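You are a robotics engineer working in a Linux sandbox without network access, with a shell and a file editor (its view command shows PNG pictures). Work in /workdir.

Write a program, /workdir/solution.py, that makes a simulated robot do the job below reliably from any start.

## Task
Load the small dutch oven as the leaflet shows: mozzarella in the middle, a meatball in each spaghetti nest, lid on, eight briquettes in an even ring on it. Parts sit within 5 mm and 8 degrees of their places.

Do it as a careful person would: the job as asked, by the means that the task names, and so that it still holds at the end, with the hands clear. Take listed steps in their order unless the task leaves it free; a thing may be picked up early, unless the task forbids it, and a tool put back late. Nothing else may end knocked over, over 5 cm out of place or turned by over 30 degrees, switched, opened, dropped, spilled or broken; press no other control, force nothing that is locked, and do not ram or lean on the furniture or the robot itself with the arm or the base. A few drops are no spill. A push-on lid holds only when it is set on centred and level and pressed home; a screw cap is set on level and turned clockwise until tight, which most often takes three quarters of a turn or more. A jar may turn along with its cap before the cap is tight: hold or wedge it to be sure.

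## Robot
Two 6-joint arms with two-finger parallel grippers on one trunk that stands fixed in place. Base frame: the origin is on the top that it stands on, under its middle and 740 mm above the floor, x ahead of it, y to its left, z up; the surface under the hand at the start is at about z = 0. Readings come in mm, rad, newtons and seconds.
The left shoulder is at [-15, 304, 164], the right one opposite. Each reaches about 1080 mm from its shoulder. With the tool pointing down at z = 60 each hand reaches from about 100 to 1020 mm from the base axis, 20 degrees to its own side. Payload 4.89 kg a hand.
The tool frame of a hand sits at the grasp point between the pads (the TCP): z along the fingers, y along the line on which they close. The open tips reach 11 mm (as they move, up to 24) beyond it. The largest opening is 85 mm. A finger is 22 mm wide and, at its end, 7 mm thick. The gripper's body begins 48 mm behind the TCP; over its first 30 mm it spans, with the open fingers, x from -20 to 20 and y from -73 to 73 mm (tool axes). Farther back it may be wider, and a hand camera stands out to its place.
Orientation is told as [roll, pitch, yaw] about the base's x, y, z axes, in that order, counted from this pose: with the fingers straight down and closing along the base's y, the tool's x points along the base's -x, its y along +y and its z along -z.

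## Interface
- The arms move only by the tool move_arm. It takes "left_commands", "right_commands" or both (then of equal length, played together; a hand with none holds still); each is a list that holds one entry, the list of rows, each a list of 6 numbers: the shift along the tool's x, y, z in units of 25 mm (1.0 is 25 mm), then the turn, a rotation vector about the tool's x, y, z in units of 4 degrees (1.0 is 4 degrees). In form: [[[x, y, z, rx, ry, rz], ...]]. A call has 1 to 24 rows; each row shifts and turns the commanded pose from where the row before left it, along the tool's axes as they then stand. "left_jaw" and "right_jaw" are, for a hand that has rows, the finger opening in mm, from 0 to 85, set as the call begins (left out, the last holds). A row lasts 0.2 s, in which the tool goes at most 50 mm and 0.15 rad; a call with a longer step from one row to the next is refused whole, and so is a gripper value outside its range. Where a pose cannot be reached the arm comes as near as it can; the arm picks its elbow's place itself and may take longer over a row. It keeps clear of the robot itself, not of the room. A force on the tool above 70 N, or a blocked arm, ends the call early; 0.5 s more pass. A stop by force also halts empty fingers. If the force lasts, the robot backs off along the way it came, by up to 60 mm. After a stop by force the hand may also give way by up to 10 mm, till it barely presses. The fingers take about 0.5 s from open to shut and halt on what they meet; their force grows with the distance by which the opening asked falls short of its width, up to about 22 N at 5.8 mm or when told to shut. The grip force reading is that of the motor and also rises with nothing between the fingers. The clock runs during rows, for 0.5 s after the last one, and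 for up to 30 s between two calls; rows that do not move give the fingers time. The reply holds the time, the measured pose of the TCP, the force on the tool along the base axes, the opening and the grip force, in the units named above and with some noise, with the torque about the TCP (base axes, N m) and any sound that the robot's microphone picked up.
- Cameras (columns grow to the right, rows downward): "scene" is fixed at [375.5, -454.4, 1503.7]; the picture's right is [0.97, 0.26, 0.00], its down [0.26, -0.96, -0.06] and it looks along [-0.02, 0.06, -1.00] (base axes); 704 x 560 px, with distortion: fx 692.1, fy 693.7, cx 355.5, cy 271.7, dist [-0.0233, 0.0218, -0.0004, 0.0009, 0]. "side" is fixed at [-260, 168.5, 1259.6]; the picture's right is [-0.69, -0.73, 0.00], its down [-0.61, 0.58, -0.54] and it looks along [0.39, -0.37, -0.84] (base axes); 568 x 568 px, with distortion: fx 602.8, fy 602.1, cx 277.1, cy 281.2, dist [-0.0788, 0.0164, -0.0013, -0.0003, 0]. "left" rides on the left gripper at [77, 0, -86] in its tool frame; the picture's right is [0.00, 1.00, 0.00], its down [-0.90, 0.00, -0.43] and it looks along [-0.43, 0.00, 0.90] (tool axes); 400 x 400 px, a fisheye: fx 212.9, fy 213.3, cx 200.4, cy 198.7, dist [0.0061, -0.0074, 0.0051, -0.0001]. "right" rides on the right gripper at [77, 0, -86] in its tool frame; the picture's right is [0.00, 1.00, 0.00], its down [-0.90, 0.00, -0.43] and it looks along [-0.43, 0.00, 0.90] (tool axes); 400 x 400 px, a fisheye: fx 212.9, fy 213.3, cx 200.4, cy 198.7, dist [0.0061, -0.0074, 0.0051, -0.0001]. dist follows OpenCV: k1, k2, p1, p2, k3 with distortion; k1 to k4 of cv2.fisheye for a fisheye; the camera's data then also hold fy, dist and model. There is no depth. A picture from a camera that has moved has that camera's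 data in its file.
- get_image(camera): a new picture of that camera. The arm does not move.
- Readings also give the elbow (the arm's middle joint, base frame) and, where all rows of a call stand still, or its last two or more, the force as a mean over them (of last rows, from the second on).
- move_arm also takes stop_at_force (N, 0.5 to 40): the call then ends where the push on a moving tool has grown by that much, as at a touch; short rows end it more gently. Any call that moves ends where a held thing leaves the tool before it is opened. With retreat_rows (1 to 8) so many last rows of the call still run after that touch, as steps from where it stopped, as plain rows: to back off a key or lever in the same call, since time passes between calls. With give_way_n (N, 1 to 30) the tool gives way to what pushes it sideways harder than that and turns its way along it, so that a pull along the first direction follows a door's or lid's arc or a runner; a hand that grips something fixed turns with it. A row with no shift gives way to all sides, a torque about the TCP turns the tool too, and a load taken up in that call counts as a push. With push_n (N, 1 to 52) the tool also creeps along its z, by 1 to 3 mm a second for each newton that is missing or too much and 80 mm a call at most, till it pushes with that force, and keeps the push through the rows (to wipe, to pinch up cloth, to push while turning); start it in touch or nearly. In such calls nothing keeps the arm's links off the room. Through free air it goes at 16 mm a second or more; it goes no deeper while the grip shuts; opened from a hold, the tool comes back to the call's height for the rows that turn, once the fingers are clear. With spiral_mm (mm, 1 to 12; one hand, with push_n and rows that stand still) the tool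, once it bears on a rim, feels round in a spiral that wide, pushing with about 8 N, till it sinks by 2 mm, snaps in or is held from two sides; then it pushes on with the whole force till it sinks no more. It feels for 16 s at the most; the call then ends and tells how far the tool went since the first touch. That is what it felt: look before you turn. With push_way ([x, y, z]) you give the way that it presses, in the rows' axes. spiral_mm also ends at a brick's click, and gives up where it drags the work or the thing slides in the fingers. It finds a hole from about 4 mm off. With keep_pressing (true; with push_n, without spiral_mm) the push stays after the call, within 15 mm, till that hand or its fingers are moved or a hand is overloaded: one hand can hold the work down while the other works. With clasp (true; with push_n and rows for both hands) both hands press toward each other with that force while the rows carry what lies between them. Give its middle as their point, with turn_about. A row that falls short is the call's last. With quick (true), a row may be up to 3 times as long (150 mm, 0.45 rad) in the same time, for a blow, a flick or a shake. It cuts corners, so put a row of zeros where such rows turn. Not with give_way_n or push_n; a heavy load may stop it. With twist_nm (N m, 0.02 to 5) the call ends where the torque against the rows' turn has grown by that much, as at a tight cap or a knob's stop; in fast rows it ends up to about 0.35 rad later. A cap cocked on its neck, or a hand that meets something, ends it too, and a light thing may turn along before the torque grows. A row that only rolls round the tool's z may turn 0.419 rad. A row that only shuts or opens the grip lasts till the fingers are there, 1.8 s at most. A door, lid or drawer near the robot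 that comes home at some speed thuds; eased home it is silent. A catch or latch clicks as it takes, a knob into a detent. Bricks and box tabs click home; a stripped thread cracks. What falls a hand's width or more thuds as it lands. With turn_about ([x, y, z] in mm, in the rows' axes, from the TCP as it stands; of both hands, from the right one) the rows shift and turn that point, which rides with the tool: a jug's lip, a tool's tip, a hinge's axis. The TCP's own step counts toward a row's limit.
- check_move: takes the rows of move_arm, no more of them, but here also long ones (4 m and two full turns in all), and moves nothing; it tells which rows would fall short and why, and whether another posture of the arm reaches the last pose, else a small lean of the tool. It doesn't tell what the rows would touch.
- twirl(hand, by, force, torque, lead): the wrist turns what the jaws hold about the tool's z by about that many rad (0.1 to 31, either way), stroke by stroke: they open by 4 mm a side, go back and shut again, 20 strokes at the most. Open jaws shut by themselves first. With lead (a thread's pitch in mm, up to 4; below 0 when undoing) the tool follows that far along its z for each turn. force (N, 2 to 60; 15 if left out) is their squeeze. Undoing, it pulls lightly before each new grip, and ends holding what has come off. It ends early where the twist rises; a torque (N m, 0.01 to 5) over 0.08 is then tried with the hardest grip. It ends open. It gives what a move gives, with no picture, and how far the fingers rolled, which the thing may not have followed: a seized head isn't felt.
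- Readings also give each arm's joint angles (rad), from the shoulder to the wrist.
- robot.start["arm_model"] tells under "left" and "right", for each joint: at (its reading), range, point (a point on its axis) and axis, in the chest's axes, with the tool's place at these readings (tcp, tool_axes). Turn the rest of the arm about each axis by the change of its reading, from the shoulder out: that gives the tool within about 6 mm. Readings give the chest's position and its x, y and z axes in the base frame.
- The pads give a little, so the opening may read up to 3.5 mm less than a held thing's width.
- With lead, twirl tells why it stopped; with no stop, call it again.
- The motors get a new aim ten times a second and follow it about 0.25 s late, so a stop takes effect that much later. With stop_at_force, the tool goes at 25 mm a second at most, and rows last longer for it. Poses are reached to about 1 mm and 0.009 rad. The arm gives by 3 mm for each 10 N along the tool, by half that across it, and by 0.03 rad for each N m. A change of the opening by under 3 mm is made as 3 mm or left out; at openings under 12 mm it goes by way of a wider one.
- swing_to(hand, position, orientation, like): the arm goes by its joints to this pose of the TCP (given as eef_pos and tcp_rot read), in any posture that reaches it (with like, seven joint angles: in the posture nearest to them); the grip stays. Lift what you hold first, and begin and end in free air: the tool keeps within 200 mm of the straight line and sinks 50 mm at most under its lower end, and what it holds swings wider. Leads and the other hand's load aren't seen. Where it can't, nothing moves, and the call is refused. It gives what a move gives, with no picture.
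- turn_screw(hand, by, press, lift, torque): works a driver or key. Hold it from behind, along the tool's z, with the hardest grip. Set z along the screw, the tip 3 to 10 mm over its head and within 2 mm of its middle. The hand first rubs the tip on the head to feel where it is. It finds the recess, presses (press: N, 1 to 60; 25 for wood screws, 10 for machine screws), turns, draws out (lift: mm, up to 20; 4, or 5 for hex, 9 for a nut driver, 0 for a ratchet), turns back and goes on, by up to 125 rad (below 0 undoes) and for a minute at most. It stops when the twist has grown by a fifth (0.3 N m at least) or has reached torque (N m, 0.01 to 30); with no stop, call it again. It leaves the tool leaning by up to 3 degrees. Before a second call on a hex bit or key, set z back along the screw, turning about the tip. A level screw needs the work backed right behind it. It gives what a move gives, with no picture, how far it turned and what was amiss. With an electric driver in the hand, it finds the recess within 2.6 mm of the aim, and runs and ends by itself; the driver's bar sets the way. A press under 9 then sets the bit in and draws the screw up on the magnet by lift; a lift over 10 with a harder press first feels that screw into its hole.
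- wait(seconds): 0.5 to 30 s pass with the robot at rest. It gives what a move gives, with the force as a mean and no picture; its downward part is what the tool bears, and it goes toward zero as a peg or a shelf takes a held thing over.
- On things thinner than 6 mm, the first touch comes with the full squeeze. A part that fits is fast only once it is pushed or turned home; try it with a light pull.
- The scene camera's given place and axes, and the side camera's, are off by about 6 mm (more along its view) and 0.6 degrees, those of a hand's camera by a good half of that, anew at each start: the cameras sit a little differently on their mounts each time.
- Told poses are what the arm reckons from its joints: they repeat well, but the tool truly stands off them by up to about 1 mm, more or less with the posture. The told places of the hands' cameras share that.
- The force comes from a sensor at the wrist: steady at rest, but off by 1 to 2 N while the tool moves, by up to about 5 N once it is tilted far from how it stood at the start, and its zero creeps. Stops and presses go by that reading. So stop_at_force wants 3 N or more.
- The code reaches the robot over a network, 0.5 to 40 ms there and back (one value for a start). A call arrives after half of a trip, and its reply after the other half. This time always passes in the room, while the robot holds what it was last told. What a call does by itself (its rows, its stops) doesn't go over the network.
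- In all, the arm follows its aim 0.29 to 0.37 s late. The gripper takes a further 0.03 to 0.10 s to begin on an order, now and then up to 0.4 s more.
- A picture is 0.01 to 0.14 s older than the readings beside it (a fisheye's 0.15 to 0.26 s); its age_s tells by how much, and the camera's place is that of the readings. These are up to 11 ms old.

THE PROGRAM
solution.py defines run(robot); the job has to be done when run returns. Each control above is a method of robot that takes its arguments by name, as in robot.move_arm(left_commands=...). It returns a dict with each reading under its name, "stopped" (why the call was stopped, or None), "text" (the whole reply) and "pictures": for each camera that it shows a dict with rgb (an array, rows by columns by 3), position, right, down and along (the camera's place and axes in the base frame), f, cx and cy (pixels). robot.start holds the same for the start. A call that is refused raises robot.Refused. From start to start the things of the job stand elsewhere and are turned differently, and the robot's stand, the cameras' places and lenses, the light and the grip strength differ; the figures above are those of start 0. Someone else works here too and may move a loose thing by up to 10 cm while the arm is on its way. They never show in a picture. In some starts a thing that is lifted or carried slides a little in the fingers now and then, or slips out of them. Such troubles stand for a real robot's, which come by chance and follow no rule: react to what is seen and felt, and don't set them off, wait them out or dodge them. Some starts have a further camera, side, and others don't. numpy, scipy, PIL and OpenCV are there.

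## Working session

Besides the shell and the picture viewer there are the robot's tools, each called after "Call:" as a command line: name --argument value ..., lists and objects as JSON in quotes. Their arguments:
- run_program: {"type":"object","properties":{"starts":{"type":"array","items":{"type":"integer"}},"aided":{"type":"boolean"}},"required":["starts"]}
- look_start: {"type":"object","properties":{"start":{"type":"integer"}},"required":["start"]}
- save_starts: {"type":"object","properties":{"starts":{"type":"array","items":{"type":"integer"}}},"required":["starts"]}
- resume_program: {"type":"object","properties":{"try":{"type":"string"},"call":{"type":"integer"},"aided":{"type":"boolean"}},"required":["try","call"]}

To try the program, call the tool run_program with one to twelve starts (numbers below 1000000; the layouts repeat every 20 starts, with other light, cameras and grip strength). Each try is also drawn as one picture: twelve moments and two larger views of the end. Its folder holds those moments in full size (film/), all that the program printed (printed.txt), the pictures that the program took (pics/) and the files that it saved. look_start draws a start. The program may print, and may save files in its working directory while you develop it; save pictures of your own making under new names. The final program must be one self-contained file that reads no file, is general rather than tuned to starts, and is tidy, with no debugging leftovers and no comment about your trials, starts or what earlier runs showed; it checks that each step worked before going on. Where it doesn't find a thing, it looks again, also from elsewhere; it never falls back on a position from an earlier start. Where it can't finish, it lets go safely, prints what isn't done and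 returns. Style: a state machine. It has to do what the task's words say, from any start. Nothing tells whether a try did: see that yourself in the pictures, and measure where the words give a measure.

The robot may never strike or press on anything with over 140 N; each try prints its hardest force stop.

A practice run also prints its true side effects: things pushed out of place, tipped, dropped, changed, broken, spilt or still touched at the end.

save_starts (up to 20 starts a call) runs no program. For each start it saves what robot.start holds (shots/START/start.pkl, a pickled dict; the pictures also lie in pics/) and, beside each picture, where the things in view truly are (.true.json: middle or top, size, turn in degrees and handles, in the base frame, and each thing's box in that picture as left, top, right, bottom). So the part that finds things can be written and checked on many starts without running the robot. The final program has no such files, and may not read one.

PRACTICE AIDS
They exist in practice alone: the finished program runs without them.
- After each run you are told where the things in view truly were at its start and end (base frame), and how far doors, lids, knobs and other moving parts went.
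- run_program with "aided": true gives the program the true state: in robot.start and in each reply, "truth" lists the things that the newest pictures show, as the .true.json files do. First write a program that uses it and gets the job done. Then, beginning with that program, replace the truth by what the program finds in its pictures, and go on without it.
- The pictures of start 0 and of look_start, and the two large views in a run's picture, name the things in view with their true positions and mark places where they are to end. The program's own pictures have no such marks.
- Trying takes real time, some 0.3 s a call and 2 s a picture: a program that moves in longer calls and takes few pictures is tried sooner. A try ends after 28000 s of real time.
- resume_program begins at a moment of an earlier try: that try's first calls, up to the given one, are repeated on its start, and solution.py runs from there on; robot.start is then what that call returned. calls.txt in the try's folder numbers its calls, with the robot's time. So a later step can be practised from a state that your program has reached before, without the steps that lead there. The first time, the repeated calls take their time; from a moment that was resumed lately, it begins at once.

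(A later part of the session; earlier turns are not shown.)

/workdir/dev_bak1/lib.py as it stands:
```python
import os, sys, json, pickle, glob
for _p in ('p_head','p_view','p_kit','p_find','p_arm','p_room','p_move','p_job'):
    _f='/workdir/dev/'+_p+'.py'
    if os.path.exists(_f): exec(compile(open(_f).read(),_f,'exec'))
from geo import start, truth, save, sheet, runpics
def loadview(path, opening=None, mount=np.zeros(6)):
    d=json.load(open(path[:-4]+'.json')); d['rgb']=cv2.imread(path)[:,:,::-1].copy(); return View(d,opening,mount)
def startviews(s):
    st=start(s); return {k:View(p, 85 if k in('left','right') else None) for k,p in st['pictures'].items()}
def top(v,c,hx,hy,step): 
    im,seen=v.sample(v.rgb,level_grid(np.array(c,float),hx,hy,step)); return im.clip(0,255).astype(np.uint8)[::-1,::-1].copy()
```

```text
truly, at the start (base frame, mm): small oven lid middle [226.0, -663.0, 26.0], turned 171.0 degrees; mozzarella piece middle [182.0, 16.0, 15.0], turned 95.0 degrees; spaghetti nest middle [252.0, 14.0, 17.0], turned -85.0 degrees; frozen meatball middle [187.0, -44.0, 18.0], turned -85.0 degrees; spaghetti nest middle [260.0, -68.0, 17.0], turned -15.0 degrees; frozen meatball middle [193.0, -104.0, 18.0], turned 15.0 degrees; spaghetti nest middle [267.0, -149.0, 17.0], turned 55.0 degrees; frozen meatball middle [198.0, -164.0, 18.0], turned 115.0 degrees; quick-light briquette middle [482.0, 57.0, 17.0], turned -103.0 degrees; quick-light briquette middle [466.0, -9.0, 17.0], turned -98.0 degrees; quick-light briquette middle [450.0, -75.0, 17.0], turned -105.0 degrees; quick-light briquette middle [434.0, -141.0, 17.0], turned -108.0 degrees; quick-light briquette middle [548.0, 41.0, 17.0], turned -110.0 degrees; quick-light briquette middle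 [532.0, -25.0, 17.0], turned -109.0 degrees; quick-light briquette middle [516.0, -91.0, 17.0], turned -104.0 degrees; quick-light briquette middle [501.0, -157.0, 17.0], turned -110.0 degrees
truly, at the end (base frame, mm): small oven lid middle [325.0, -350.0, 124.0], turned 90.0 degrees; mozzarella piece middle [324.0, -350.0, 44.0], turned -114.0 degrees; spaghetti nest middle [300.0, -396.0, 46.0], turned 35.0 degrees; frozen meatball middle [301.0, -307.0, 58.0], turned 173.0 degrees; spaghetti nest middle [300.0, -306.0, 46.0], turned 29.0 degrees; frozen meatball middle [378.0, -351.0, 58.0], turned 77.0 degrees; spaghetti nest middle [379.0, -349.0, 46.0], turned -110.0 degrees; frozen meatball middle [300.0, -396.0, 58.0], turned 86.0 degrees; quick-light briquette middle [397.0, -348.0, 123.0], turned -89.0 degrees; quick-light briquette middle [378.0, -398.0, 123.0], turned -134.0 degrees; quick-light briquette middle [275.0, -299.0, 123.0], turned -134.0 degrees; quick-light briquette middle [276.0, -399.0, 123.0], turned -44.0 degrees; quick-light briquette middle [374.0, -299.0, 123.0], turned 136.0 degrees; quick-light briquette middle [322.0, -278.0, 123.0], turned 180.0 degrees; quick-light briquette middle [326.0, -422.0, 123.0], turned 91.0 degrees; quick-light briquette middle [253.0, -351.0, 123.0], turned -89.0 degrees
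nest ask 48
pick: the mozzarella isn't where it was
measure: the oven isn't where it was
measure: the oven isn't where it was
measure: the oven isn't where it was
measure: the oven isn't where it was
measure: the oven isn't where it was
measure: the oven isn't where it was
pick: the mozzarella isn't where it was
The oven is loaded.
time 1016 calls 579 pics 116 cpu 70 snags 8 retries {0: 3}

start 32: the program ran to its end; ended at 448 s after 266 calls; force stops 0; side effects: none; picture: runs/013_start32/film.png
truly, at the start (base frame, mm): small oven lid middle [203.0, -803.0, 26.0], turned 158.0 degrees; mozzarella piece middle [168.0, -136.0, 15.0], turned 91.0 degrees; spaghetti nest middle [238.0, -142.0, 17.0], turned -89.0 degrees; frozen meatball middle [168.0, -195.0, 18.0], turned -89.0 degrees; spaghetti nest middle [239.0, -224.0, 17.0], turned -19.0 degrees; frozen meatball middle [169.0, -256.0, 18.0], turned 11.0 degrees; spaghetti nest middle [240.0, -306.0, 17.0], turned 51.0 degrees; frozen meatball middle [170.0, -315.0, 18.0], turned 111.0 degrees; quick-light briquette middle [415.0, -89.0, 17.0], turned -92.0 degrees; quick-light briquette middle [411.0, -156.0, 17.0], turned -88.0 degrees; quick-light briquette middle [407.0, -224.0, 17.0], turned -95.0 degrees; quick-light briquette middle [404.0, -292.0, 17.0], turned -98.0 degrees; quick-light briquette middle [483.0, -92.0, 17.0], turned -100.0 degrees; quick-light briquette middle [479.0, -160.0, 17.0], turned -99.0 degrees; quick-light briquette middle [475.0, -228.0, 17.0], turned -94.0 degrees; quick-light briquette middle [472.0, -296.0, 17.0], turned -100.0 degrees
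truly, at the end (base frame, mm): small oven lid middle [203.0, -803.0, 26.0], turned 158.0 degrees; mozzarella piece middle [325.0, -501.0, 44.0], turned 31.0 degrees; spaghetti nest middle [300.0, -547.0, 46.0], turned -61.0 degrees; frozen meatball middle [379.0, -500.0, 58.0], turned -167.0 degrees; spaghetti nest middle [379.0, -501.0, 46.0], turned -65.0 degrees; frozen meatball middle [169.0, -256.0, 18.0], turned 11.0 degrees; spaghetti nest middle [300.0, -456.0, 46.0], turned -55.0 degrees; frozen meatball middle [170.0, -315.0, 18.0], turned 111.0 degrees; quick-light briquette middle [415.0, -89.0, 17.0], turned -92.0 degrees; quick-light briquette middle [411.0, -156.0, 17.0], turned -88.0 degrees; quick-light briquette middle [407.0, -224.0, 17.0], turned -95.0 degrees; quick-light briquette middle [404.0, -292.0, 17.0], turned -98.0 degrees; quick-light briquette middle [483.0, -92.0, 17.0], turned -100.0 degrees; quick-light briquette middle [479.0, -160.0, 17.0], turned -99.0 degrees; quick-light briquette middle [475.0, -228.0, 17.0], turned -94.0 degrees; quick-light briquette middle [472.0, -296.0, 17.0], turned -100.0 degrees
nest ask 48
inspect: there is no free spot for the briquette
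inspect: there is no free spot for the briquette
inspect: there is no free spot for the briquette
inspect: there is no free spot for the briquette
inspect: there is no free spot for the briquette
inspect: there is no free spot for the briquette
inspect: there is no free spot for the briquette
inspect: there is no free spot for the briquette
inspect: there is no free spot for the briquette
inspect: there is no free spot for the briquette
inspect: there is no free spot for the briquette
inspect: there is no free spot for the briquette
inspect: there is no free spot for the briquette
inspect: there is no free spot for the briquette
inspect: there is no free spot for the briquette
inspect: there is no free spot for the briquette
inspect: there is no free spot for the briquette
inspect: there is no free spot for the briquette
inspect: there is no free spot for the briquette
inspect: there is no free spot for the briquette
inspect: there is no free spot for the briquette
inspect: there is no free spot for the briquette
inspect: there is no free spot for the briquette
inspect: there is no free spot for the briquette
inspect: there is no free spot for the briquette
inspect: there is no free spot for the briquette
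inspect: there is no free spot for the briquette
inspect: there is no free spot for the briquette
inspect: there is no free spot for the briquette
inspect: there is no free spot for the briquette
inspect: there is no free spot for the briquette
Not done: 2 x meatball, 1 x lid, 8 x briquette
time 448 calls 266 pics 55 cpu 34 snags 31 retries {}

start 34: the program ran to its end; ended at 331 s after 215 calls; force stops 0; side effects: none; picture: runs/013_start34/film.png
truly, at the start (base frame, mm): small oven lid middle [236.0, -800.0, 26.0], turned 38.0 degrees; mozzarella piece middle [144.0, -148.0, 15.0], turned 120.0 degrees; spaghetti nest middle [209.0, -120.0, 17.0], turned -60.0 degrees; frozen meatball middle [173.0, -200.0, 18.0], turned -60.0 degrees; spaghetti nest middle [249.0, -191.0, 17.0], turned 10.0 degrees; frozen meatball middle [203.0, -252.0, 18.0], turned 40.0 degrees; spaghetti nest middle [290.0, -263.0, 17.0], turned 80.0 degrees; frozen meatball middle [233.0, -304.0, 18.0], turned 140.0 degrees; quick-light briquette middle [465.0, -102.0, 17.0], turned -94.0 degrees; quick-light briquette middle [459.0, -169.0, 17.0], turned -90.0 degrees; quick-light briquette middle [453.0, -237.0, 17.0], turned -97.0 degrees; quick-light briquette middle [447.0, -305.0, 17.0], turned -100.0 degrees; quick-light briquette middle [533.0, -108.0, 17.0], turned -102.0 degrees; quick-light briquette middle [527.0, -175.0, 17.0], turned -101.0 degrees; quick-light briquette middle [521.0, -243.0, 17.0], turned -96.0 degrees; quick-light briquette middle [515.0, -311.0, 17.0], turned -102.0 degrees
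truly, at the end (base frame, mm): small oven lid middle [236.0, -800.0, 26.0], turned 38.0 degrees; mozzarella piece middle [144.0, -148.0, 15.0], turned 120.0 degrees; spaghetti nest middle [209.0, -120.0, 17.0], turned -60.0 degrees; frozen meatball middle [173.0, -200.0, 18.0], turned -60.0 degrees; spaghetti nest middle [249.0, -191.0, 17.0], turned 10.0 degrees; frozen meatball middle [203.0, -252.0, 18.0], turned 40.0 degrees; spaghetti nest middle [290.0, -263.0, 17.0], turned 80.0 degrees; frozen meatball middle [233.0, -304.0, 18.0], turned 140.0 degrees; quick-light briquette middle [465.0, -102.0, 17.0], turned -94.0 degrees; quick-light briquette middle [459.0, -169.0, 17.0], turned -90.0 degrees; quick-light briquette middle [453.0, -237.0, 17.0], turned -97.0 degrees; quick-light briquette middle [447.0, -305.0, 17.0], turned -100.0 degrees; quick-light briquette middle [533.0, -108.0, 17.0], turned -102.0 degrees; quick-light briquette middle [527.0, -175.0, 17.0], turned -101.0 degrees; quick-light briquette middle [521.0, -243.0, 17.0], turned -96.0 degrees; quick-light briquette middle [515.0, -311.0, 17.0], turned -102.0 degrees
nest ask 48
measure: the oven isn't where it was
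measure: the oven isn't where it was
measure: the oven isn't where it was
measure: the oven isn't where it was
measure: the oven isn't where it was
measure: the oven isn't where it was
measure: the oven isn't where it was
measure: the oven isn't where it was
measure: the oven isn't where it was
measure: the oven isn't where it was
measure: the oven isn't where it was
measure: the oven isn't where it was
measure: the oven isn't where it was
measure: the oven isn't where it was
measure: the oven isn't where it was
measure: the oven isn't where it was
measure: the oven isn't where it was
measure: the oven isn't where it was
measure: the oven isn't where it was
measure: the oven isn't where it was
measure: the oven isn't where it was
measure: the oven isn't where it was
measure: the oven isn't where it was
measure: the oven isn't where it was
measure: the oven isn't where it was
measure: the oven isn't where it was
measure: the oven isn't where it was
measure: the oven isn't where it was
measure: the oven isn't where it was
measure: the oven isn't where it was
measure: the oven isn't where it was
Not done: 1 x mozzarella, 3 x nest, 3 x meatball, 1 x lid, 8 x briquette
time 331 calls 215 pics 54 cpu 20 snags 31 retries {}

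start 35: the program ran to its end; ended at 441 s after 283 calls; force stops 0; side effects: none; picture: runs/013_start35/film.png
truly, at the start (base frame, mm): small oven lid middle [259.0, -297.0, 26.0], turned 97.0 degrees; mozzarella piece middle [206.0, 410.0, 15.0], turned 78.0 degrees; spaghetti nest middle [272.0, 388.0, 17.0], turned -102.0 degrees; frozen meatball middle [193.0, 352.0, 18.0], turned -102.0 degrees; spaghetti nest middle [255.0, 308.0, 17.0], turned -32.0 degrees; frozen meatball middle [180.0, 293.0, 18.0], turned -2.0 degrees; spaghetti nest middle [238.0, 227.0, 17.0], turned 38.0 degrees; frozen meatball middle [168.0, 234.0, 18.0], turned 98.0 degrees; quick-light briquette middle [448.0, 402.0, 17.0], turned -91.0 degrees; quick-light briquette middle [446.0, 334.0, 17.0], turned -87.0 degrees; quick-light briquette middle [443.0, 266.0, 17.0], turned -94.0 degrees; quick-light briquette middle [441.0, 198.0, 17.0], turned -97.0 degrees; quick-light briquette middle [516.0, 400.0, 17.0], turned -99.0 degrees; quick-light briquette middle [514.0, 332.0, 17.0], turned -98.0 degrees; quick-light briquette middle [511.0, 264.0, 17.0], turned -93.0 degrees; quick-light briquette middle [509.0, 196.0, 17.0], turned -99.0 degrees
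truly, at the end (base frame, mm): small oven lid middle [259.0, -297.0, 26.0], turned 97.0 degrees; mozzarella piece middle [206.0, 410.0, 15.0], turned 78.0 degrees; spaghetti nest middle [272.0, 388.0, 17.0], turned -102.0 degrees; frozen meatball middle [193.0, 352.0, 18.0], turned -102.0 degrees; spaghetti nest middle [255.0, 308.0, 17.0], turned -32.0 degrees; frozen meatball middle [180.0, 293.0, 18.0], turned -2.0 degrees; spaghetti nest middle [238.0, 227.0, 17.0], turned 38.0 degrees; frozen meatball middle [168.0, 234.0, 18.0], turned 98.0 degrees; quick-light briquette middle [448.0, 402.0, 17.0], turned -91.0 degrees; quick-light briquette middle [446.0, 334.0, 17.0], turned -87.0 degrees; quick-light briquette middle [443.0, 266.0, 17.0], turned -94.0 degrees; quick-light briquette middle [441.0, 198.0, 17.0], turned -97.0 degrees; quick-light briquette middle [516.0, 400.0, 17.0], turned -99.0 degrees; quick-light briquette middle [514.0, 332.0, 17.0], turned -98.0 degrees; quick-light briquette middle [511.0, 264.0, 17.0], turned -93.0 degrees; quick-light briquette middle [509.0, 196.0, 17.0], turned -99.0 degrees
nest ask 48
measure: the oven isn't where it was
measure: the oven isn't where it was
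measure: the oven isn't where it was
measure: the oven isn't where it was
measure: the oven isn't where it was
measure: the oven isn't where it was
measure: the oven isn't where it was
measure: the oven isn't where it was
measure: the oven isn't where it was
measure: the oven isn't where it was
measure: the oven isn't where it was
measure: the oven isn't where it was
measure: the oven isn't where it was
measure: the oven isn't where it was
measure: the oven isn't where it was
measure: the oven isn't where it was
measure: the oven isn't where it was
measure: the oven isn't where it was
measure: the oven isn't where it was
measure: the oven isn't where it was
measure: the oven isn't where it was
measure: the oven isn't where it was
measure: the oven isn't where it was
measure: the oven isn't where it was
measure: the oven isn't where it was
measure: the oven isn't where it was
measure: the oven isn't where it was
measure: the oven isn't where it was
measure: the oven isn't where it was
measure: the oven isn't where it was
measure: the oven isn't where it was
Not done: 1 x mozzarella, 3 x nest, 3 x meatball, 1 x lid, 8 x briquette
time 441 calls 283 pics 75 cpu 23 snags 31 retries {}

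start 36: the program ran to its end; ended at 632 s after 359 calls; force stops 0; side effects: none; picture: runs/013_start36/film.png
truly, at the start (base frame, mm): small oven lid middle [290.0, -481.0, 26.0], turned -159.0 degrees; mozzarella piece middle [159.0, 192.0, 15.0], turned 87.0 degrees; spaghetti nest middle [229.0, 180.0, 17.0], turned -93.0 degrees; frozen meatball middle [156.0, 132.0, 18.0], turned -93.0 degrees; spaghetti nest middle [224.0, 98.0, 17.0], turned -23.0 degrees; frozen meatball middle [152.0, 72.0, 18.0], turned 7.0 degrees; spaghetti nest middle [219.0, 16.0, 17.0], turned 47.0 degrees; frozen meatball middle [149.0, 12.0, 18.0], turned 107.0 degrees; quick-light briquette middle [416.0, 202.0, 17.0], turned -84.0 degrees; quick-light briquette middle [422.0, 134.0, 17.0], turned -80.0 degrees; quick-light briquette middle [428.0, 66.0, 17.0], turned -87.0 degrees; quick-light briquette middle [434.0, -2.0, 17.0], turned -90.0 degrees; quick-light briquette middle [484.0, 207.0, 17.0], turned -92.0 degrees; quick-light briquette middle [489.0, 140.0, 17.0], turned -91.0 degrees; quick-light briquette middle [495.0, 72.0, 17.0], turned -86.0 degrees; quick-light briquette middle [501.0, 4.0, 17.0], turned -92.0 degrees
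truly, at the end (base frame, mm): small oven lid middle [290.0, -481.0, 26.0], turned -159.0 degrees; mozzarella piece middle [326.0, -199.0, 44.0], turned 103.0 degrees; spaghetti nest middle [229.0, 180.0, 17.0], turned -93.0 degrees; frozen meatball middle [156.0, 132.0, 18.0], turned -93.0 degrees; spaghetti nest middle [305.0, -153.0, 46.0], turned -21.0 degrees; frozen meatball middle [207.0, 45.0, 19.0], turned 2.0 degrees; spaghetti nest middle [377.0, -198.0, 46.0], turned 3.0 degrees; frozen meatball middle [149.0, 12.0, 18.0], turned 107.0 degrees; quick-light briquette middle [416.0, 202.0, 17.0], turned -84.0 degrees; quick-light briquette middle [422.0, 134.0, 17.0], turned -80.0 degrees; quick-light briquette middle [428.0, 66.0, 17.0], turned -87.0 degrees; quick-light briquette middle [434.0, -2.0, 17.0], turned -90.0 degrees; quick-light briquette middle [484.0, 207.0, 17.0], turned -92.0 degrees; quick-light briquette middle [489.0, 140.0, 17.0], turned -91.0 degrees; quick-light briquette middle [495.0, 72.0, 17.0], turned -86.0 degrees; quick-light briquette middle [501.0, 4.0, 17.0], turned -92.0 degrees
nest ask 42
measure: the oven isn't where it was
pick: the mozzarella isn't where it was
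pick: the fingers missed the nest
pick: the fingers missed the nest
pick: the fingers missed the nest
pick: the fingers missed the nest
pick: the fingers missed the nest
measure: the oven isn't where it was
measure: the oven isn't where it was
measure: the oven isn't where it was
pick: the fingers missed the nest
pick: the fingers missed the nest
pick: the fingers missed the nest
place: the nest is no longer in the hand
Not done: 2 x nest, 3 x meatball, 1 x lid, 8 x briquette
time 632 calls 359 pics 73 cpu 62 snags 14 retries {0: 2, 2: 9}
```

```bash
cd /workdir/dev; ls; wc -l p_*.py tail.py lib.py; cat build.sh; ls ../runs | tail -30
```

```text
M13.npy
build.sh
ed.py
explore_head.py
fake.py
geo.py
leaf.py
leafx.npy
lib.py
m005.npy
o1.txt
o2.txt
p_arm.py
p_dbg.py
p_find.py
p_head.py
p_job.py
p_kit.py
p_move.py
p_room.py
p_view.py
rooms.pkl
t1.py
t10.py
t11.py
t12.py
t13.py
t14.py
t15.py
t16.py
t17.py
t18.py
t19.py
t2.py
t20.py
t21.py
t22.py
t23.py
t3.py
t30.py
t31.py
t32.py
t33.py
t34.py
t35.py
t36.py
t37.py
t38.py
t39.py
t4.py
t40.py
t41.py
t42.py
t5.py
t6.py
t7.py
t8.py
t9.py
tail.py
tr.sh
x1.py
x2.py
x3.py
x4.py
   94 p_arm.py
   40 p_dbg.py
  293 p_find.py
   69 p_head.py
  464 p_job.py
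   85 p_kit.py
  256 p_move.py
  110 p_room.py
  133 p_view.py
   93 tail.py
   21 lib.py
 1658 total
#!/bin/bash
# build.sh [cheat flags | -]  : with an argument adds the dev tail
cd /workdir/dev
cat p_head.py p_view.py p_kit.py p_find.py p_arm.py p_room.py p_move.py p_job.py > /workdir/solution.py
if [ -n "$1" ]; then sed "s/__CHEAT__/'$1'/" tail.py >> /workdir/solution.py; fi
python -m py_compile /workdir/solution.py && wc -l /workdir/solution.py
002_start9
003_start0
004_start13
005_start13
006_start0
006_start9
007_start0
008_start13
009_start13
010_start13
011_start13
012_start0
012_start1
012_start13
012_start17
012_start5
012_start9
013_start22
013_start23
013_start24
013_start26
013_start27
013_start28
013_start30
013_start31
013_start32
013_start34
013_start35
013_start36
```

```bash
cd /workdir/dev; cat p_head.py p_view.py p_kit.py
```

```text
"""Loads the small dutch oven: mozzarella, nests, meatballs, lid and a ring of briquettes.

Lengths are in mm and angles in rad, in the robot's base frame. A pose is
[x, y, z, yaw, lean]: the jaws always close level, and the wrist leans towards the yaw.
"""
import math
from collections import Counter
from dataclasses import dataclass, field, replace
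from enum import Enum, auto
from functools import cached_property
from itertools import islice

import cv2
import numpy as np
from scipy import ndimage
from scipy.optimize import least_squares
from scipy.spatial.transform import Rotation

DEG = math.pi / 180
UP = np.array([0.0, 0.0, 1.0])
TOOL_DOWN = np.diag([-1.0, 1.0, -1.0])
CAMERA_IN_TOOL = np.array([77.0, 0.0, -86.0])

# Sizes of the kit. The lid's heights count from its underside.
RIM_RADIUS, RIM_Z, SAUCE_RADIUS, SAUCE_Z, EAR_REACH, EAR_Z = 103.8, 104.1, 87.6, 33.4, 128.0, 95.0
LID_RADIUS, LID_FACE, LID_EDGE, LID_TOP, LID_SEAT = 107.0, 11.2, 22.5, 51.0, 99.0
BAR_LENGTH, BAR_WIDTH = 50.0, 13.0
PAGE_WIDTH, PAGE_HEIGHT, PAGE_LEAN = 420.0, 297.0, 30 * DEG
TRAY_Z, NEST_FLOOR = 4.0, 11.5

# The leaflet's plan.
NEST_RING, BRIQUETTE_RING = 52.3, 71.3


def wrap(angle, period=2 * math.pi):
    return (angle + period / 2) % period - period / 2


def heading(angle):
    """Level unit vector(s) at an angle about the base's z."""
    return np.stack([np.cos(angle), np.sin(angle), np.zeros_like(angle, float)], -1)


def length(vectors):
    return np.sqrt(np.sum(np.square(vectors), -1))


def apart(points, others):
    """Distance in plan."""
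    return length(np.asarray(points)[..., :2] - np.asarray(others)[..., :2])


def at_height(point, z):
    return np.array([point[0], point[1], z], float)


def tool_axes(poses):
    """The tool's x, y and z as the columns of a matrix."""
    ahead, lean = heading(poses[..., 3]), poses[..., 4, None]
    return np.stack([UP * np.sin(lean) - ahead * np.cos(lean),
                     heading(poses[..., 3] + math.pi / 2),
                     -UP * np.cos(lean) - ahead * np.sin(lean)], -1)


def tip_reach(opening):
    """How far the finger tips reach beyond the TCP."""
    return 24.3 - 57.15 * (1 - math.sqrt(1 - ((opening / 2 - 5.7) / 57.15) ** 2))


# ---------------------------------------------------------------- cameras

class View:
    """A picture with its camera. For a hand's camera, opening is that of the fingers."""

    def __init__(self, picture, opening=None, mount=np.zeros(6)):
        self.rgb = cv2.GaussianBlur(picture["rgb"].astype(np.float32), (0, 0), 0.7)
        left, _, right = np.linalg.svd(np.array([picture[k] for k in ("right", "down", "along")]).T)
        self.told = np.array(picture["position"], float), left @ right
        self.focal = np.array([picture["f"], picture.get("fy", picture["f"])])
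        self.middle = np.array([picture["cx"], picture["cy"]])
        self.dist = np.array(picture.get("dist", np.zeros(5)), float)
        self.fisheye = picture.get("model") == "fisheye"
        self.remount(mount)
        self.clear = np.zeros(self.rgb.shape[:2], np.uint8)
        self.clear[4:-4, 4:-4] = 1
        if opening is not None:
            self.hide_gripper(opening)

    def remount(self, mount):
        """Corrects the told place by a shift and a turn in the camera's own axes."""
        place, axes = self.told
        self.place = place + axes @ mount[:3]
        self.axes = axes @ Rotation.from_rotvec(mount[3:]).as_matrix()

    def hide_gripper(self, opening):
        rows, columns = np.indices(self.clear.shape)
        self.clear[np.hypot(columns - self.middle[0], rows - self.middle[1]) > 228] = 0
        tilt = math.atan2(0.43, 0.90)
        turn = np.array([[0, -math.cos(tilt), -math.sin(tilt)], [1, 0, 0],
                         [0, -math.sin(tilt), math.cos(tilt)]])
        half, tip = opening / 2, tip_reach(opening)
        finger = [(12, half - 1.5, tip + 2), (12, half + 9, tip + 2), (12, half + 16, tip - 22),
                  (12, half + 16, tip - 45), (12, half - 1.5, tip - 45)]
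        linkage = [(20, half - 1.5, tip - 43), (20, half + 28, tip - 40), (20, half + 52, tip - 66),
                   (20, 110, -85), (20, 0, -85)]
        body = [(20, 0, -52), (20, 60, -52), (20, 60, -110), (20, 0, -110)]
        for outline in (finger, linkage, body):
            for side in (-1, 1):
                corners = np.array([(x * way, y * side, z) for x, y, z in outline for way in (-1, 1)])
                pixels = self.lens((corners - CAMERA_IN_TOOL) @ turn)
                cv2.fillConvexPoly(self.clear, cv2.convexHull(pixels.round().astype(np.int32)), 0)

    def lens(self, points):
        """Pixels of points in the camera's axes."""
        if self.fisheye:
            radius = length(points[..., :2]) + 1e-9
            angle = np.arctan2(radius, points[..., 2])
            bent = angle * np.polyval([*self.dist[3::-1], 1], angle ** 2)
            return points[..., :2] * (bent / radius)[..., None] * self.focal + self.middle
        k1, k2, p1, p2, k3 = self.dist
        x, y = np.moveaxis(points[..., :2] / np.maximum(points[..., 2:], 1.0), -1, 0).clip(-1.2, 1.2)
        square = x * x + y * y
        gain = np.polyval([k3, k2, k1, 1], square)
        return np.stack([x * gain + 2 * p1 * x * y + p2 * (square + 2 * x * x),
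                         y * gain + 2 * p2 * x * y + p1 * (square + 2 * y * y)], -1) * self.focal + self.middle

    def project(self, points):
        return self.lens((points - self.place) @ self.axes)

    def rays(self, pixels):
        """Unit lines of sight through the pixels of a hand's camera."""
        flat = (pixels - self.middle) / self.focal
        bent = angle = length(flat) + 1e-9
        for _ in range(5):
            angle = bent / np.polyval([*self.dist[3::-1], 1], angle ** 2)
        return np.concatenate([flat * (np.sin(angle) / bent)[..., None], np.cos(angle)[..., None]], -1) @ self.axes.T

    def sample(self, image, points):
        """The image's values at a 2D array of points, and which of these are in clear sight."""
        pixels = self.project(points).astype(np.float32)
        return (cv2.remap(image, pixels, None, cv2.INTER_CUBIC),
                cv2.remap(self.clear, pixels, None, cv2.INTER_NEAREST) > 0)

    @cached_property
    def grey(self):
        return self.rgb.mean(2)

    @cached_property
    def shade(self):
        return np.log(self.grey + 8)

    @cached_property
    def white(self):
        """The grey level of the bright things in view."""
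        return np.percentile(self.grey[self.clear > 0], 90)

    @cached_property
    def red(self):
        return self.tint(1, -1, 0)

    @cached_property
    def green(self):
        return self.tint(0, 1, -1)

    def tint(self, *weights):
        """A difference of colour channels, free of brightness and of the camera's colour cast."""
        tint = self.rgb @ np.float32(weights) / (3 * self.grey + 20)
        return tint - np.median(tint[(self.clear > 0) & (np.ptp(self.rgb, axis=2) < 0.2 * self.grey + 2)])

    def sees(self, point):
        return self.sample(self.clear, point[None, None])[1].item()


def level_grid(centre, half_x, half_y, step):
    """Points of a level patch; rows run along x and columns along y."""
    x, y = np.meshgrid(np.arange(-half_x, half_x + 1e-6, step), np.arange(-half_y, half_y + 1e-6, step),
                       indexing="ij")
    return centre + np.stack([x, y, np.zeros_like(x)], -1)


def disc_mean(values, seen, inner, outer, step):
    """Mean of the seen values in a ring round each cell, and the share of the ring that is seen."""
    span = np.arange(-math.ceil(outer / step), math.ceil(outer / step) + 1) * step
    radius = np.hypot(*np.meshgrid(span, span))
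    kernel = ((radius >= inner) & (radius <= outer)).astype(np.float32)
    total, share = (cv2.filter2D(image.astype(np.float32), -1, kernel / kernel.sum(), borderType=cv2.BORDER_CONSTANT)
                    for image in (values * seen, seen))
    return total / np.maximum(share, 0.02), share


def trace(view, image, points, outward, reach):
    """How far out from each point the image rises most steeply, how steeply, and if that is in sight."""
    step = max(0.25, reach / 24)
    offsets = np.arange(-reach, reach + 1e-6, step)
    values, seen = view.sample(image, points[:, None] + outward[:, None] * offsets[:, None])
    slope = ndimage.gaussian_filter(values, (1, 2), order=(0, 1), mode=("wrap", "nearest")) / step
    best, rows = slope[:, 1:-1].argmax(1) + 1, np.arange(len(points))
    before, peak, after = (slope[rows, best + shift] for shift in (-1, 0, 1))
    fine = (before - after) / np.minimum(2 * (before - 2 * peak + after), -1e-9)
    return offsets[best] + step * fine.clip(-1, 1), peak, seen.all(1)


# ---------------------------------------------------------------- the kit

@dataclass(frozen=True)
class Grip:
    """One way to take a thing, with the openings to come with, to ask for and to let go with."""
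    turns: tuple  # yaws of the hand against the thing's
    width: float
    opened: float
    shut: float
    released: float


@dataclass(frozen=True)
class Kind:
    name: str
    radius: float
    height: float
    grip_z: float         # the pads hold it this far above its underside ...
    bite: float           # ... and the tips reach this far past that point
    grips: tuple
    profile: tuple = ()   # (radius, z) of the edges that can make its outline
    colour: tuple = None  # red less green and green less blue, where it has a colour
    period: float = 0.0   # it looks the same after this turn; 0 if it is round


def rounded(radius, height, power):
    """The profile of a body that bulges like a ball (power 2) or a pillow."""
    return tuple((radius * (1 - abs(share) ** power) ** (1 / power), height * (1 + share) / 2)
                 for share in np.linspace(-0.9, 0.9, 19))


def grips(turns, width, shut):
    """The grips for a small part: one with room to spare, and one for tight places."""
    return Grip(turns, width, width + 10, shut, width + 4.5), Grip(turns, width, width + 5, shut, width + 4)


ANY_TURN = tuple(np.arange(0, 360, 15) * DEG)
SQUARE_TURNS = tuple(np.arange(0, 360, 90) * DEG)
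MOZZARELLA = Kind("mozzarella", 18, 22, 16, 6, grips(ANY_TURN, 36, 34.2), ((16.9, 13), (17.4, 19.2)))
NEST = Kind("nest", 27, 26, 18, 7, grips(ANY_TURN, 53, 47.5), ((25.4, 2.5), (26.5, 13), (24.8, 23.5)), (0.077, 0.129))
MEATBALL = Kind("meatball", 14.5, 27, 13.5, 2.5, grips(ANY_TURN, 29, 25), rounded(14.5, 24, 2), (0.13, 0.066))
BRIQUETTE = Kind("briquette", 22, 26, 13, 4, grips(SQUARE_TURNS, 40.5, 35), rounded(21.2, 24, 2.6), period=math.pi / 2)
LID = Kind("lid", LID_RADIUS, LID_TOP, 45, 16, (Grip(SQUARE_TURNS[::2], BAR_WIDTH, 34, 0, 30),
                                                Grip(SQUARE_TURNS[1::2], BAR_LENGTH, 68, 0, 64)), period=math.pi)
FOOD = (MOZZARELLA, NEST, MEATBALL)


@dataclass(eq=False)
class Spot:
    """Where a thing stands or is to stand: the middle of its underside, and its turn."""
    place: np.ndarray
    yaw: float = 0.0
    kind: Kind = None
    brim: float = 0.0  # the finger tips have to stay above this
    axis: np.ndarray = field(default_factory=UP.copy)
    match: float = 1.0  # the share of its outline that showed in the picture

    @property
    def tilt(self):
        return math.acos(np.clip(self.axis[2], -1, 1))

    @property
    def overturned(self):
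        return self.axis[2] < 0

    @property
    def middle(self):
        return self.place + UP * self.kind.height / 2


def grip_poses(spot, grip, turns, leans):
    """Poses that hold a thing on a spot, for all pairs of turn and lean."""
    poses = np.zeros((len(turns), len(leans), 5))
    poses[..., 3], poses[..., 4] = spot.yaw + np.array(turns)[:, None], leans
    poses[..., :3] = (spot.place + UP * spot.kind.grip_z
                      - tool_axes(poses)[..., 2] * (tip_reach(grip.width) - spot.kind.bite))
    lowest = poses[..., 2] - tip_reach(grip.width) * np.cos(leans) - 11 * abs(np.sin(leans))
    poses[..., 2] += np.maximum(spot.brim - lowest, 0)
    return poses


def raised(poses, height):
    return poses + np.array([0, 0, height, 0, 0])
```

```bash
cd /workdir/dev; cat p_find.py
```

```text
# ---------------------------------------------------------------- finding the large things

TABLE_MIDDLE, TABLE_HALF = np.array([350.0, 0.0, 0.0]), (450, 1000)


def find_oven(views):
    """Rough place of the oven, from the red disc of its sauce; None if it doesn't show."""
    step = 5.0
    grid = level_grid(at_height(TABLE_MIDDLE, SAUCE_Z), *TABLE_HALF, step)
    score = np.zeros(grid.shape[:2])
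    for view in views:
        tint, seen = view.sample(cv2.GaussianBlur(view.red, (0, 0), 1), grid)
        red = tint > 0.085
        inside, share = disc_mean(red, seen, 0, SAUCE_RADIUS - 6, step)
        outside, _ = disc_mean(red, seen, SAUCE_RADIUS + 12, SAUCE_RADIUS + 40, step)
        score += np.maximum(inside * share - outside, 0) ** 2
    score = ndimage.gaussian_filter(score, 2)
    best = np.unravel_index(score.argmax(), score.shape)
    return at_height(grid[best], 0) if score[best] > 0.4 ** 2 else None


def page_axes(yaw):
    """The leaflet's directions: to its reader's left, up the page and out of its face."""
    ahead = heading(yaw)
    return (heading(yaw + math.pi / 2), ahead * math.sin(PAGE_LEAN) + UP * math.cos(PAGE_LEAN),
            UP * math.sin(PAGE_LEAN) - ahead * math.cos(PAGE_LEAN))


def find_leaflet(view, oven):
    """The leaflet behind the oven, from the blank margin of its page; None if it doesn't show."""
    along = np.linspace(-0.48, 0.48, 30) * PAGE_WIDTH
    upward = np.linspace(0.03, 0.7, 15) * PAGE_HEIGHT
    border = np.array([(u, 0, 0, 1) for u in along]
                      + [(way * PAGE_WIDTH / 2, v, -way, 0) for v in upward for way in (-1, 1)])
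    yellow = cv2.GaussianBlur(view.tint(0.5, 0.5, -1), (0, 0), 0.7)

    def best(middle, half, step, yaws):
        places = level_grid(middle, *half, step).reshape(-1, 1, 3)
        found = []
        for yaw in yaws:
            axes = np.array(page_axes(yaw)[:2])
            (inner, seen), (outer, also) = (
                view.sample(yellow, places + (border[:, :2] + way * step * border[:, 2:]) @ axes) for way in (1, -1))
            score = (np.tanh((inner - outer) / 0.02) * (seen & also)).sum(1) / ((seen & also).sum(1) + 30)
            found.append((score.max(), yaw, places[score.argmax(), 0]))
        return max(found, key=lambda entry: entry[0])

    _, yaw, place = best(oven + [180, 0, 0], (110, 350), 10, np.arange(-16, 17, 4) * DEG)
    score, yaw, place = best(place, (12, 20), 4, yaw + np.arange(-3, 4) * DEG)
    return Spot(place, yaw) if score > 0.25 else None


@dataclass(frozen=True)
class Ring:
    """A circular edge, across which the feature rises outwards by at least `slope` a mm."""
    radius: float
    z: float
    feature: callable
    slope: float
    hidden_from: float  # a camera this far out on a side doesn't see the edge there


AROUND = heading(np.arange(0, 360, 3) * DEG)
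OVEN_RINGS = (Ring(SAUCE_RADIUS, SAUCE_Z, lambda view: -view.red, 0.008, 100),
              Ring(RIM_RADIUS, RIM_Z, lambda view: view.grey, 1.5, 90))
LID_RINGS = (Ring(99.2, LID_FACE, lambda view: -view.grey, 1.0, 70),
             Ring(104.6, LID_EDGE, lambda view: view.grey, 1.5, 70))
MOUNT_LEEWAY = np.array([3, 3, 3, 0.4 * DEG, 0.4 * DEG, 0.4 * DEG])


def soften(misses):
    """Takes the weight off large misses."""
    return misses / np.sqrt((np.hypot(1, misses / 0.4) + 1) / 2)


def fit_rings(views, rings, rough, free=(1, 1, 0, 0, 0), calibrate=False):
    """Fits a round thing to its edges; None if they aren't there.

    Gives its place, its axis and the cameras' mount. `free` tells which of x, y, z and the
    two tilts may change.
    """
    leeway = np.r_[np.multiply(free, [40, 40, 15, 0.15, 0.15]), MOUNT_LEEWAY * calibrate]
    images = [[ring.feature(view) for ring in rings] for view in views]

    def unpack(trial):
        values = np.zeros(11)
        values[leeway > 0] = trial * leeway[leeway > 0]
        return rough + values[:3], Rotation.from_rotvec([*values[3:5], 0]).as_matrix(), values[5:]

    def misses(trial):
        place, axes, mount = unpack(trial)
        found = []
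        for view, ring, pixels in edges:
            if calibrate:
                view.remount(mount)
            centre, rays = place + ring.z * axes[:, 2], view.rays(pixels)
            hits = view.place + rays * ((centre - view.place) @ axes[:, 2] / (rays @ axes[:, 2]))[:, None]
            found.append(length(hits - centre) - ring.radius)
        return found

    fit = np.zeros(np.count_nonzero(leeway))
    for reach in (16, 6, 3):
        place, axes, _ = unpack(fit)
        outward, edges, in_sight = AROUND @ axes.T, [], []
        for view, features in zip(views, images):
            for ring, image in zip(rings, features):
                circle = place + ring.z * axes[:, 2] + ring.radius * outward
                offset, slope, seen = trace(view, image, circle, outward, reach)
                seen &= outward @ (view.place - place) < ring.hidden_from
                in_sight.append(seen.sum())
                edges.append((view, ring, view.project(circle + offset[:, None] * outward)[seen & (slope > ring.slope)]))
        fit = least_squares(lambda trial: np.r_[soften(np.concatenate(misses(trial))), trial], fit).x
    hits, in_sight = np.reshape([[np.sum(abs(miss) < 1) for miss in misses(fit)], in_sight], (2, len(views), -1))
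    shown = np.all(hits.sum(1) > np.maximum(0.32 * in_sight.sum(1), 16)) and np.all(hits >= 0.12 * in_sight)
    return unpack(fit) if shown else None


def find_ears(views, centre):
    """The oven's turn: the direction, away from the robot, that is square to its ears."""
    angles = np.arange(0, 360, 0.5) * DEG
    points = at_height(centre, EAR_Z) + heading(angles) * np.linspace(EAR_REACH - 14, EAR_REACH - 7, 5)[:, None, None]
    outside = at_height(centre, EAR_Z) + heading(angles) * np.linspace(EAR_REACH + 4, EAR_REACH + 9, 3)[:, None, None]
    flank, tip, half_width = 0, 0, 24
    for view in views:
        (ear, seen), (beyond, also) = view.sample(view.shade, points), view.sample(view.shade, outside)
        ear, seen = ear.mean(0), seen.all(0)
        rise = np.tanh(ndimage.gaussian_filter1d(ear, 1.5, order=1, mode="wrap") / 0.1) * ndimage.minimum_filter1d(seen, 7)
        flank = flank + ndimage.gaussian_filter1d(np.roll(rise, -half_width) - np.roll(rise, half_width), 2, mode="wrap")
        tip = tip + ndimage.uniform_filter1d(np.tanh((beyond.mean(0) - ear) / 0.3) * seen * also.all(0), 30, mode="wrap")
    score = (flank + tip).reshape(2, -1).sum(0)
    near = score.argmax() + np.arange(-10, 11)
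    weights = np.maximum(flank.reshape(2, -1).sum(0).take(near, mode="wrap"), 0) ** 2 + 1e-9
    return wrap(np.average(near, weights=weights) * 0.5 * DEG - math.pi / 2, math.pi)


def outline_match(view, image, grid, step, points, normals, noise):
    """For each cell of a level grid, how well the image's slopes point out of an outline round it."""
    values, seen = view.sample(image, grid)
    seen = ndimage.binary_erosion(seen, iterations=2).astype(np.float32)
    slopes = np.array([ndimage.gaussian_filter(values, 1.2, order=order) / step for order in ((1, 0), (0, 1))])
    slopes *= seen / np.sqrt(np.sum(slopes ** 2, 0) + noise ** 2)
    cells = np.round(points[:, :2] / step).astype(int)
    half, sums = abs(cells).max(), []
    for layer, weights in ((slopes[0], normals[:, 0]), (slopes[1], normals[:, 1]), (seen, 1.0)):
        kernel = np.zeros((2 * half + 1,) * 2, np.float32)
        np.add.at(kernel, tuple(cells.T + half), weights / len(cells))
        sums.append(cv2.filter2D(layer, -1, kernel, borderType=cv2.BORDER_CONSTANT))
    return (sums[0] + sums[1]) / np.maximum(sums[2], 0.7)


def peaks(score, grid, step, spacing, least):
    """The cells that are best within a spacing, best first."""
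    top = (score == ndimage.maximum_filter(score, 2 * round(spacing / step) + 1)) & (score > least)
    return grid[top][np.argsort(-score[top])]


def spot_lids(view, centre, reach):
    """Rough places, best first, of what may be the lid on the level of a centre."""
    step = 3.0
    grid = level_grid(centre + UP * LID_EDGE, reach + LID_RADIUS, reach + LID_RADIUS, step)
    score = outline_match(view, view.shade, grid, step, AROUND * LID_RINGS[1].radius, AROUND, 0.03)
    return [place - UP * LID_EDGE for place in peaks(score, grid, step, 60, 0.4) if apart(place, centre) < reach]


def find_bar(views, place, axes):
    """The direction of the lid's handle, from the long edges of its bar and from its posts."""
    angles = np.arange(0, 180, 0.5) * DEG
    along, across = heading(angles)[:, None] @ axes.T, heading(angles + math.pi / 2)[:, None] @ axes.T
    middle = place + axes[:, 2] * (LID_TOP - 1.5) + along * np.linspace(-20, 20, 15)[:, None]
    score = 0
    for view in views:
        bands, seen = zip(*(view.sample(view.shade, middle + across * shift) for shift in np.arange(-12, 12.1, 0.5)))
        seen = np.array(seen[1:]) & np.array(seen[:-1])
        score = score + np.sum(((np.diff(bands, axis=0) * seen).sum(2) / (seen.sum(2) + 3)) ** 2, 0)
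    score = ndimage.gaussian_filter1d(score, 2, mode="wrap")
    return angles[score.argmax()]


def fit_lid(views, rough):
    """The lid near a rough place, or None. It counts as level unless it fits only with a tilt;
    then it is given the place under its handle."""
    fit = fit_rings(views, LID_RINGS, rough, (1, 1, 1, 0, 0)) or fit_rings(views, LID_RINGS, rough, (1, 1, 1, 1, 1))
    if fit is None:
        return None
    place, axes, _ = fit
    place[2] = next((level for level in (0, LID_SEAT) if abs(place[2] - level) < 2), place[2])
    return Spot(place + (axes[:, 2] - UP) * LID.grip_z, find_bar(views, place, axes), LID, axis=axes[:, 2])


# ---------------------------------------------------------------- finding the small parts

def on_lid(place):
    return place[2] > RIM_Z


def unlike(view, kind, place):
    """An image that is low on a kind of part and rises at its outline. A briquette is darker than
    the table, but on the lid it shows only by the shade round its flanks."""
    if kind.colour:
        return np.hypot(view.red - kind.colour[0], view.green - kind.colour[1]) * 5
    return view.shade * (-1 if kind is MOZZARELLA or on_lid(place) else 1)


def plan_outline(kind, yaw):
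    """A part's outline of radius 1, seen from above, and its outward normals."""
    power, way = 3.0 if kind.period else 2.0, AROUND[::2]
    points = way / np.sum(abs(way) ** power, 1, keepdims=True) ** (1 / power)
    normals = np.sign(points) * abs(points) ** (power - 1)
    turn = Rotation.from_rotvec(UP * yaw)
    return turn.apply(points), turn.apply(normals / length(normals)[:, None])


def silhouette(view, spot):
    """The points of a part that make its outline in a view, and their outward normals."""
    outline, normals = plan_outline(spot.kind, spot.yaw)
    radii, heights = np.array(spot.kind.profile).T
    points = spot.place + outline[:, None] * radii[:, None] + UP * heights[:, None]
    spread = np.sum((points - view.place) * normals[:, None], -1) / (view.place[2] - points[..., 2])
    return points[np.arange(len(points)), spread.argmax(1)], normals


def spot_parts(view, kind, centre, reach):
    """Rough spots, best first, of what may be parts of a kind on the level of a centre."""
    radius, z = max(kind.profile)
    step, image = 1.5, unlike(view, kind, centre)
    grid = level_grid(centre + UP * z, reach + radius, reach + radius, step)
    yaws = np.arange(0, kind.period or 1e-3, 15 * DEG)
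    scores = np.array([outline_match(view, image, grid, step, points * radius, normals, 0.012)
                       for points, normals in (plan_outline(kind, yaw) for yaw in yaws)])
    cells = peaks(scores.max(0), np.moveaxis(np.indices(grid.shape[:2]), 0, -1), step, radius * 0.8, 0.42)
    return [Spot(grid[row, column] - UP * z, yaws[scores[:, row, column].argmax()], kind)
            for row, column in cells[:30] if apart(grid[row, column], centre) < reach]


def fit_part(views, rough, sink=0.01):
    """Fits a part to its outline, letting its height change by about `sink`; None if it isn't one."""
    kind, spot = rough.kind, replace(rough)
    images = [unlike(view, kind, rough.place) for view in views]
    for reach in (6, 4, 2.5, 2.5):
        terms, offsets, trust = [], [], []
        for view, image in zip(views, images):
            points, normals = silhouette(view, spot)
            offset, slope, seen = trace(view, image, points, normals, reach)
            rise = np.sum((points - view.place) * normals, 1) / (view.place[2] - points[:, 2])
            turn = np.cross(points - spot.place, normals)[:, 2]
            terms.append(np.c_[normals[:, :2], rise, turn, np.ones(len(rise))][seen])
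            offsets.append(offset[seen])
            trust.append(np.clip(slope[seen] / 0.03 - 0.2, 0, 1))
        terms, offsets, trust = np.concatenate(terms), np.concatenate(offsets), np.concatenate(trust)
        if len(offsets) < 22 * len(views):
            return None
        prior = np.diag((2 / np.array([30, 30, sink, 1, 0.6])) ** 2)
        pull = prior @ [0, 0, rough.place[2] - spot.place[2], 0, 0]
        change = np.zeros(5)
        for softness in (reach, 2, 1, 0.7, 0.7):
            weights = trust / (1 + ((offsets - terms @ change) / softness) ** 2)
            change = np.linalg.solve(terms.T * weights @ terms + prior, terms.T * weights @ offsets + pull)
        spot.place, spot.yaw = spot.place + change[:3], spot.yaw + change[3]
    spot.match = np.mean(trust * (abs(offsets - terms @ change) < 1.0))
    if spot.match < (0.42 if on_lid(spot.place) else 0.62) or not looks_like(views[0], spot):
        return None
    spot.axis = -UP if kind is NEST and shows_underside(views[0], spot) else UP
    return spot


def top_colour(view, spot, inner, outer):
    """Median red, green and grey in a ring on a part's top, between shares of its radius."""
    top = spot.place + UP * spot.kind.height * 0.9 + AROUND * spot.kind.radius * np.linspace(inner, outer, 3)[:, None, None]
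    values, seen = zip(*(view.sample(image, top) for image in (view.red, view.green, view.grey)))
    return [np.median(value[seen[0]]) if seen[0].mean() > 0.3 else math.nan for value in values]


def shows_underside(view, nest):
    """Whether a nest is bright in its middle, where it has a dark hollow if it stands upright."""
    (_, green, middle), (_, _, wall) = top_colour(view, nest, 0.1, 0.45), top_colour(view, nest, 0.75, 0.85)
    return middle > 0.8 * wall and green > 0.11


def looks_like(view, spot):
    """Whether a spot has the looks of its kind."""
    kind = spot.kind
    red, green, grey = top_colour(view, spot, *((0.75, 0.85) if kind is NEST else (0.25, 0.55)))
    if kind.colour:
        return math.hypot(red - kind.colour[0], green - kind.colour[1]) < (0.06 if kind is NEST else 0.04)
    if on_lid(spot.place):
        points, normals = silhouette(view, spot)
        shade, _ = view.sample(view.shade, np.stack([points - 6 * normals, points + normals]))
        if kind is not BRIQUETTE or np.median(shade[0] - shade[1]) < 0.07:
            return False
    light = grey / view.white
    return abs(red) < 0.03 and abs(green - 0.005) < 0.035 and (light > 0.85 if kind is MOZZARELLA else light < 0.8)
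```

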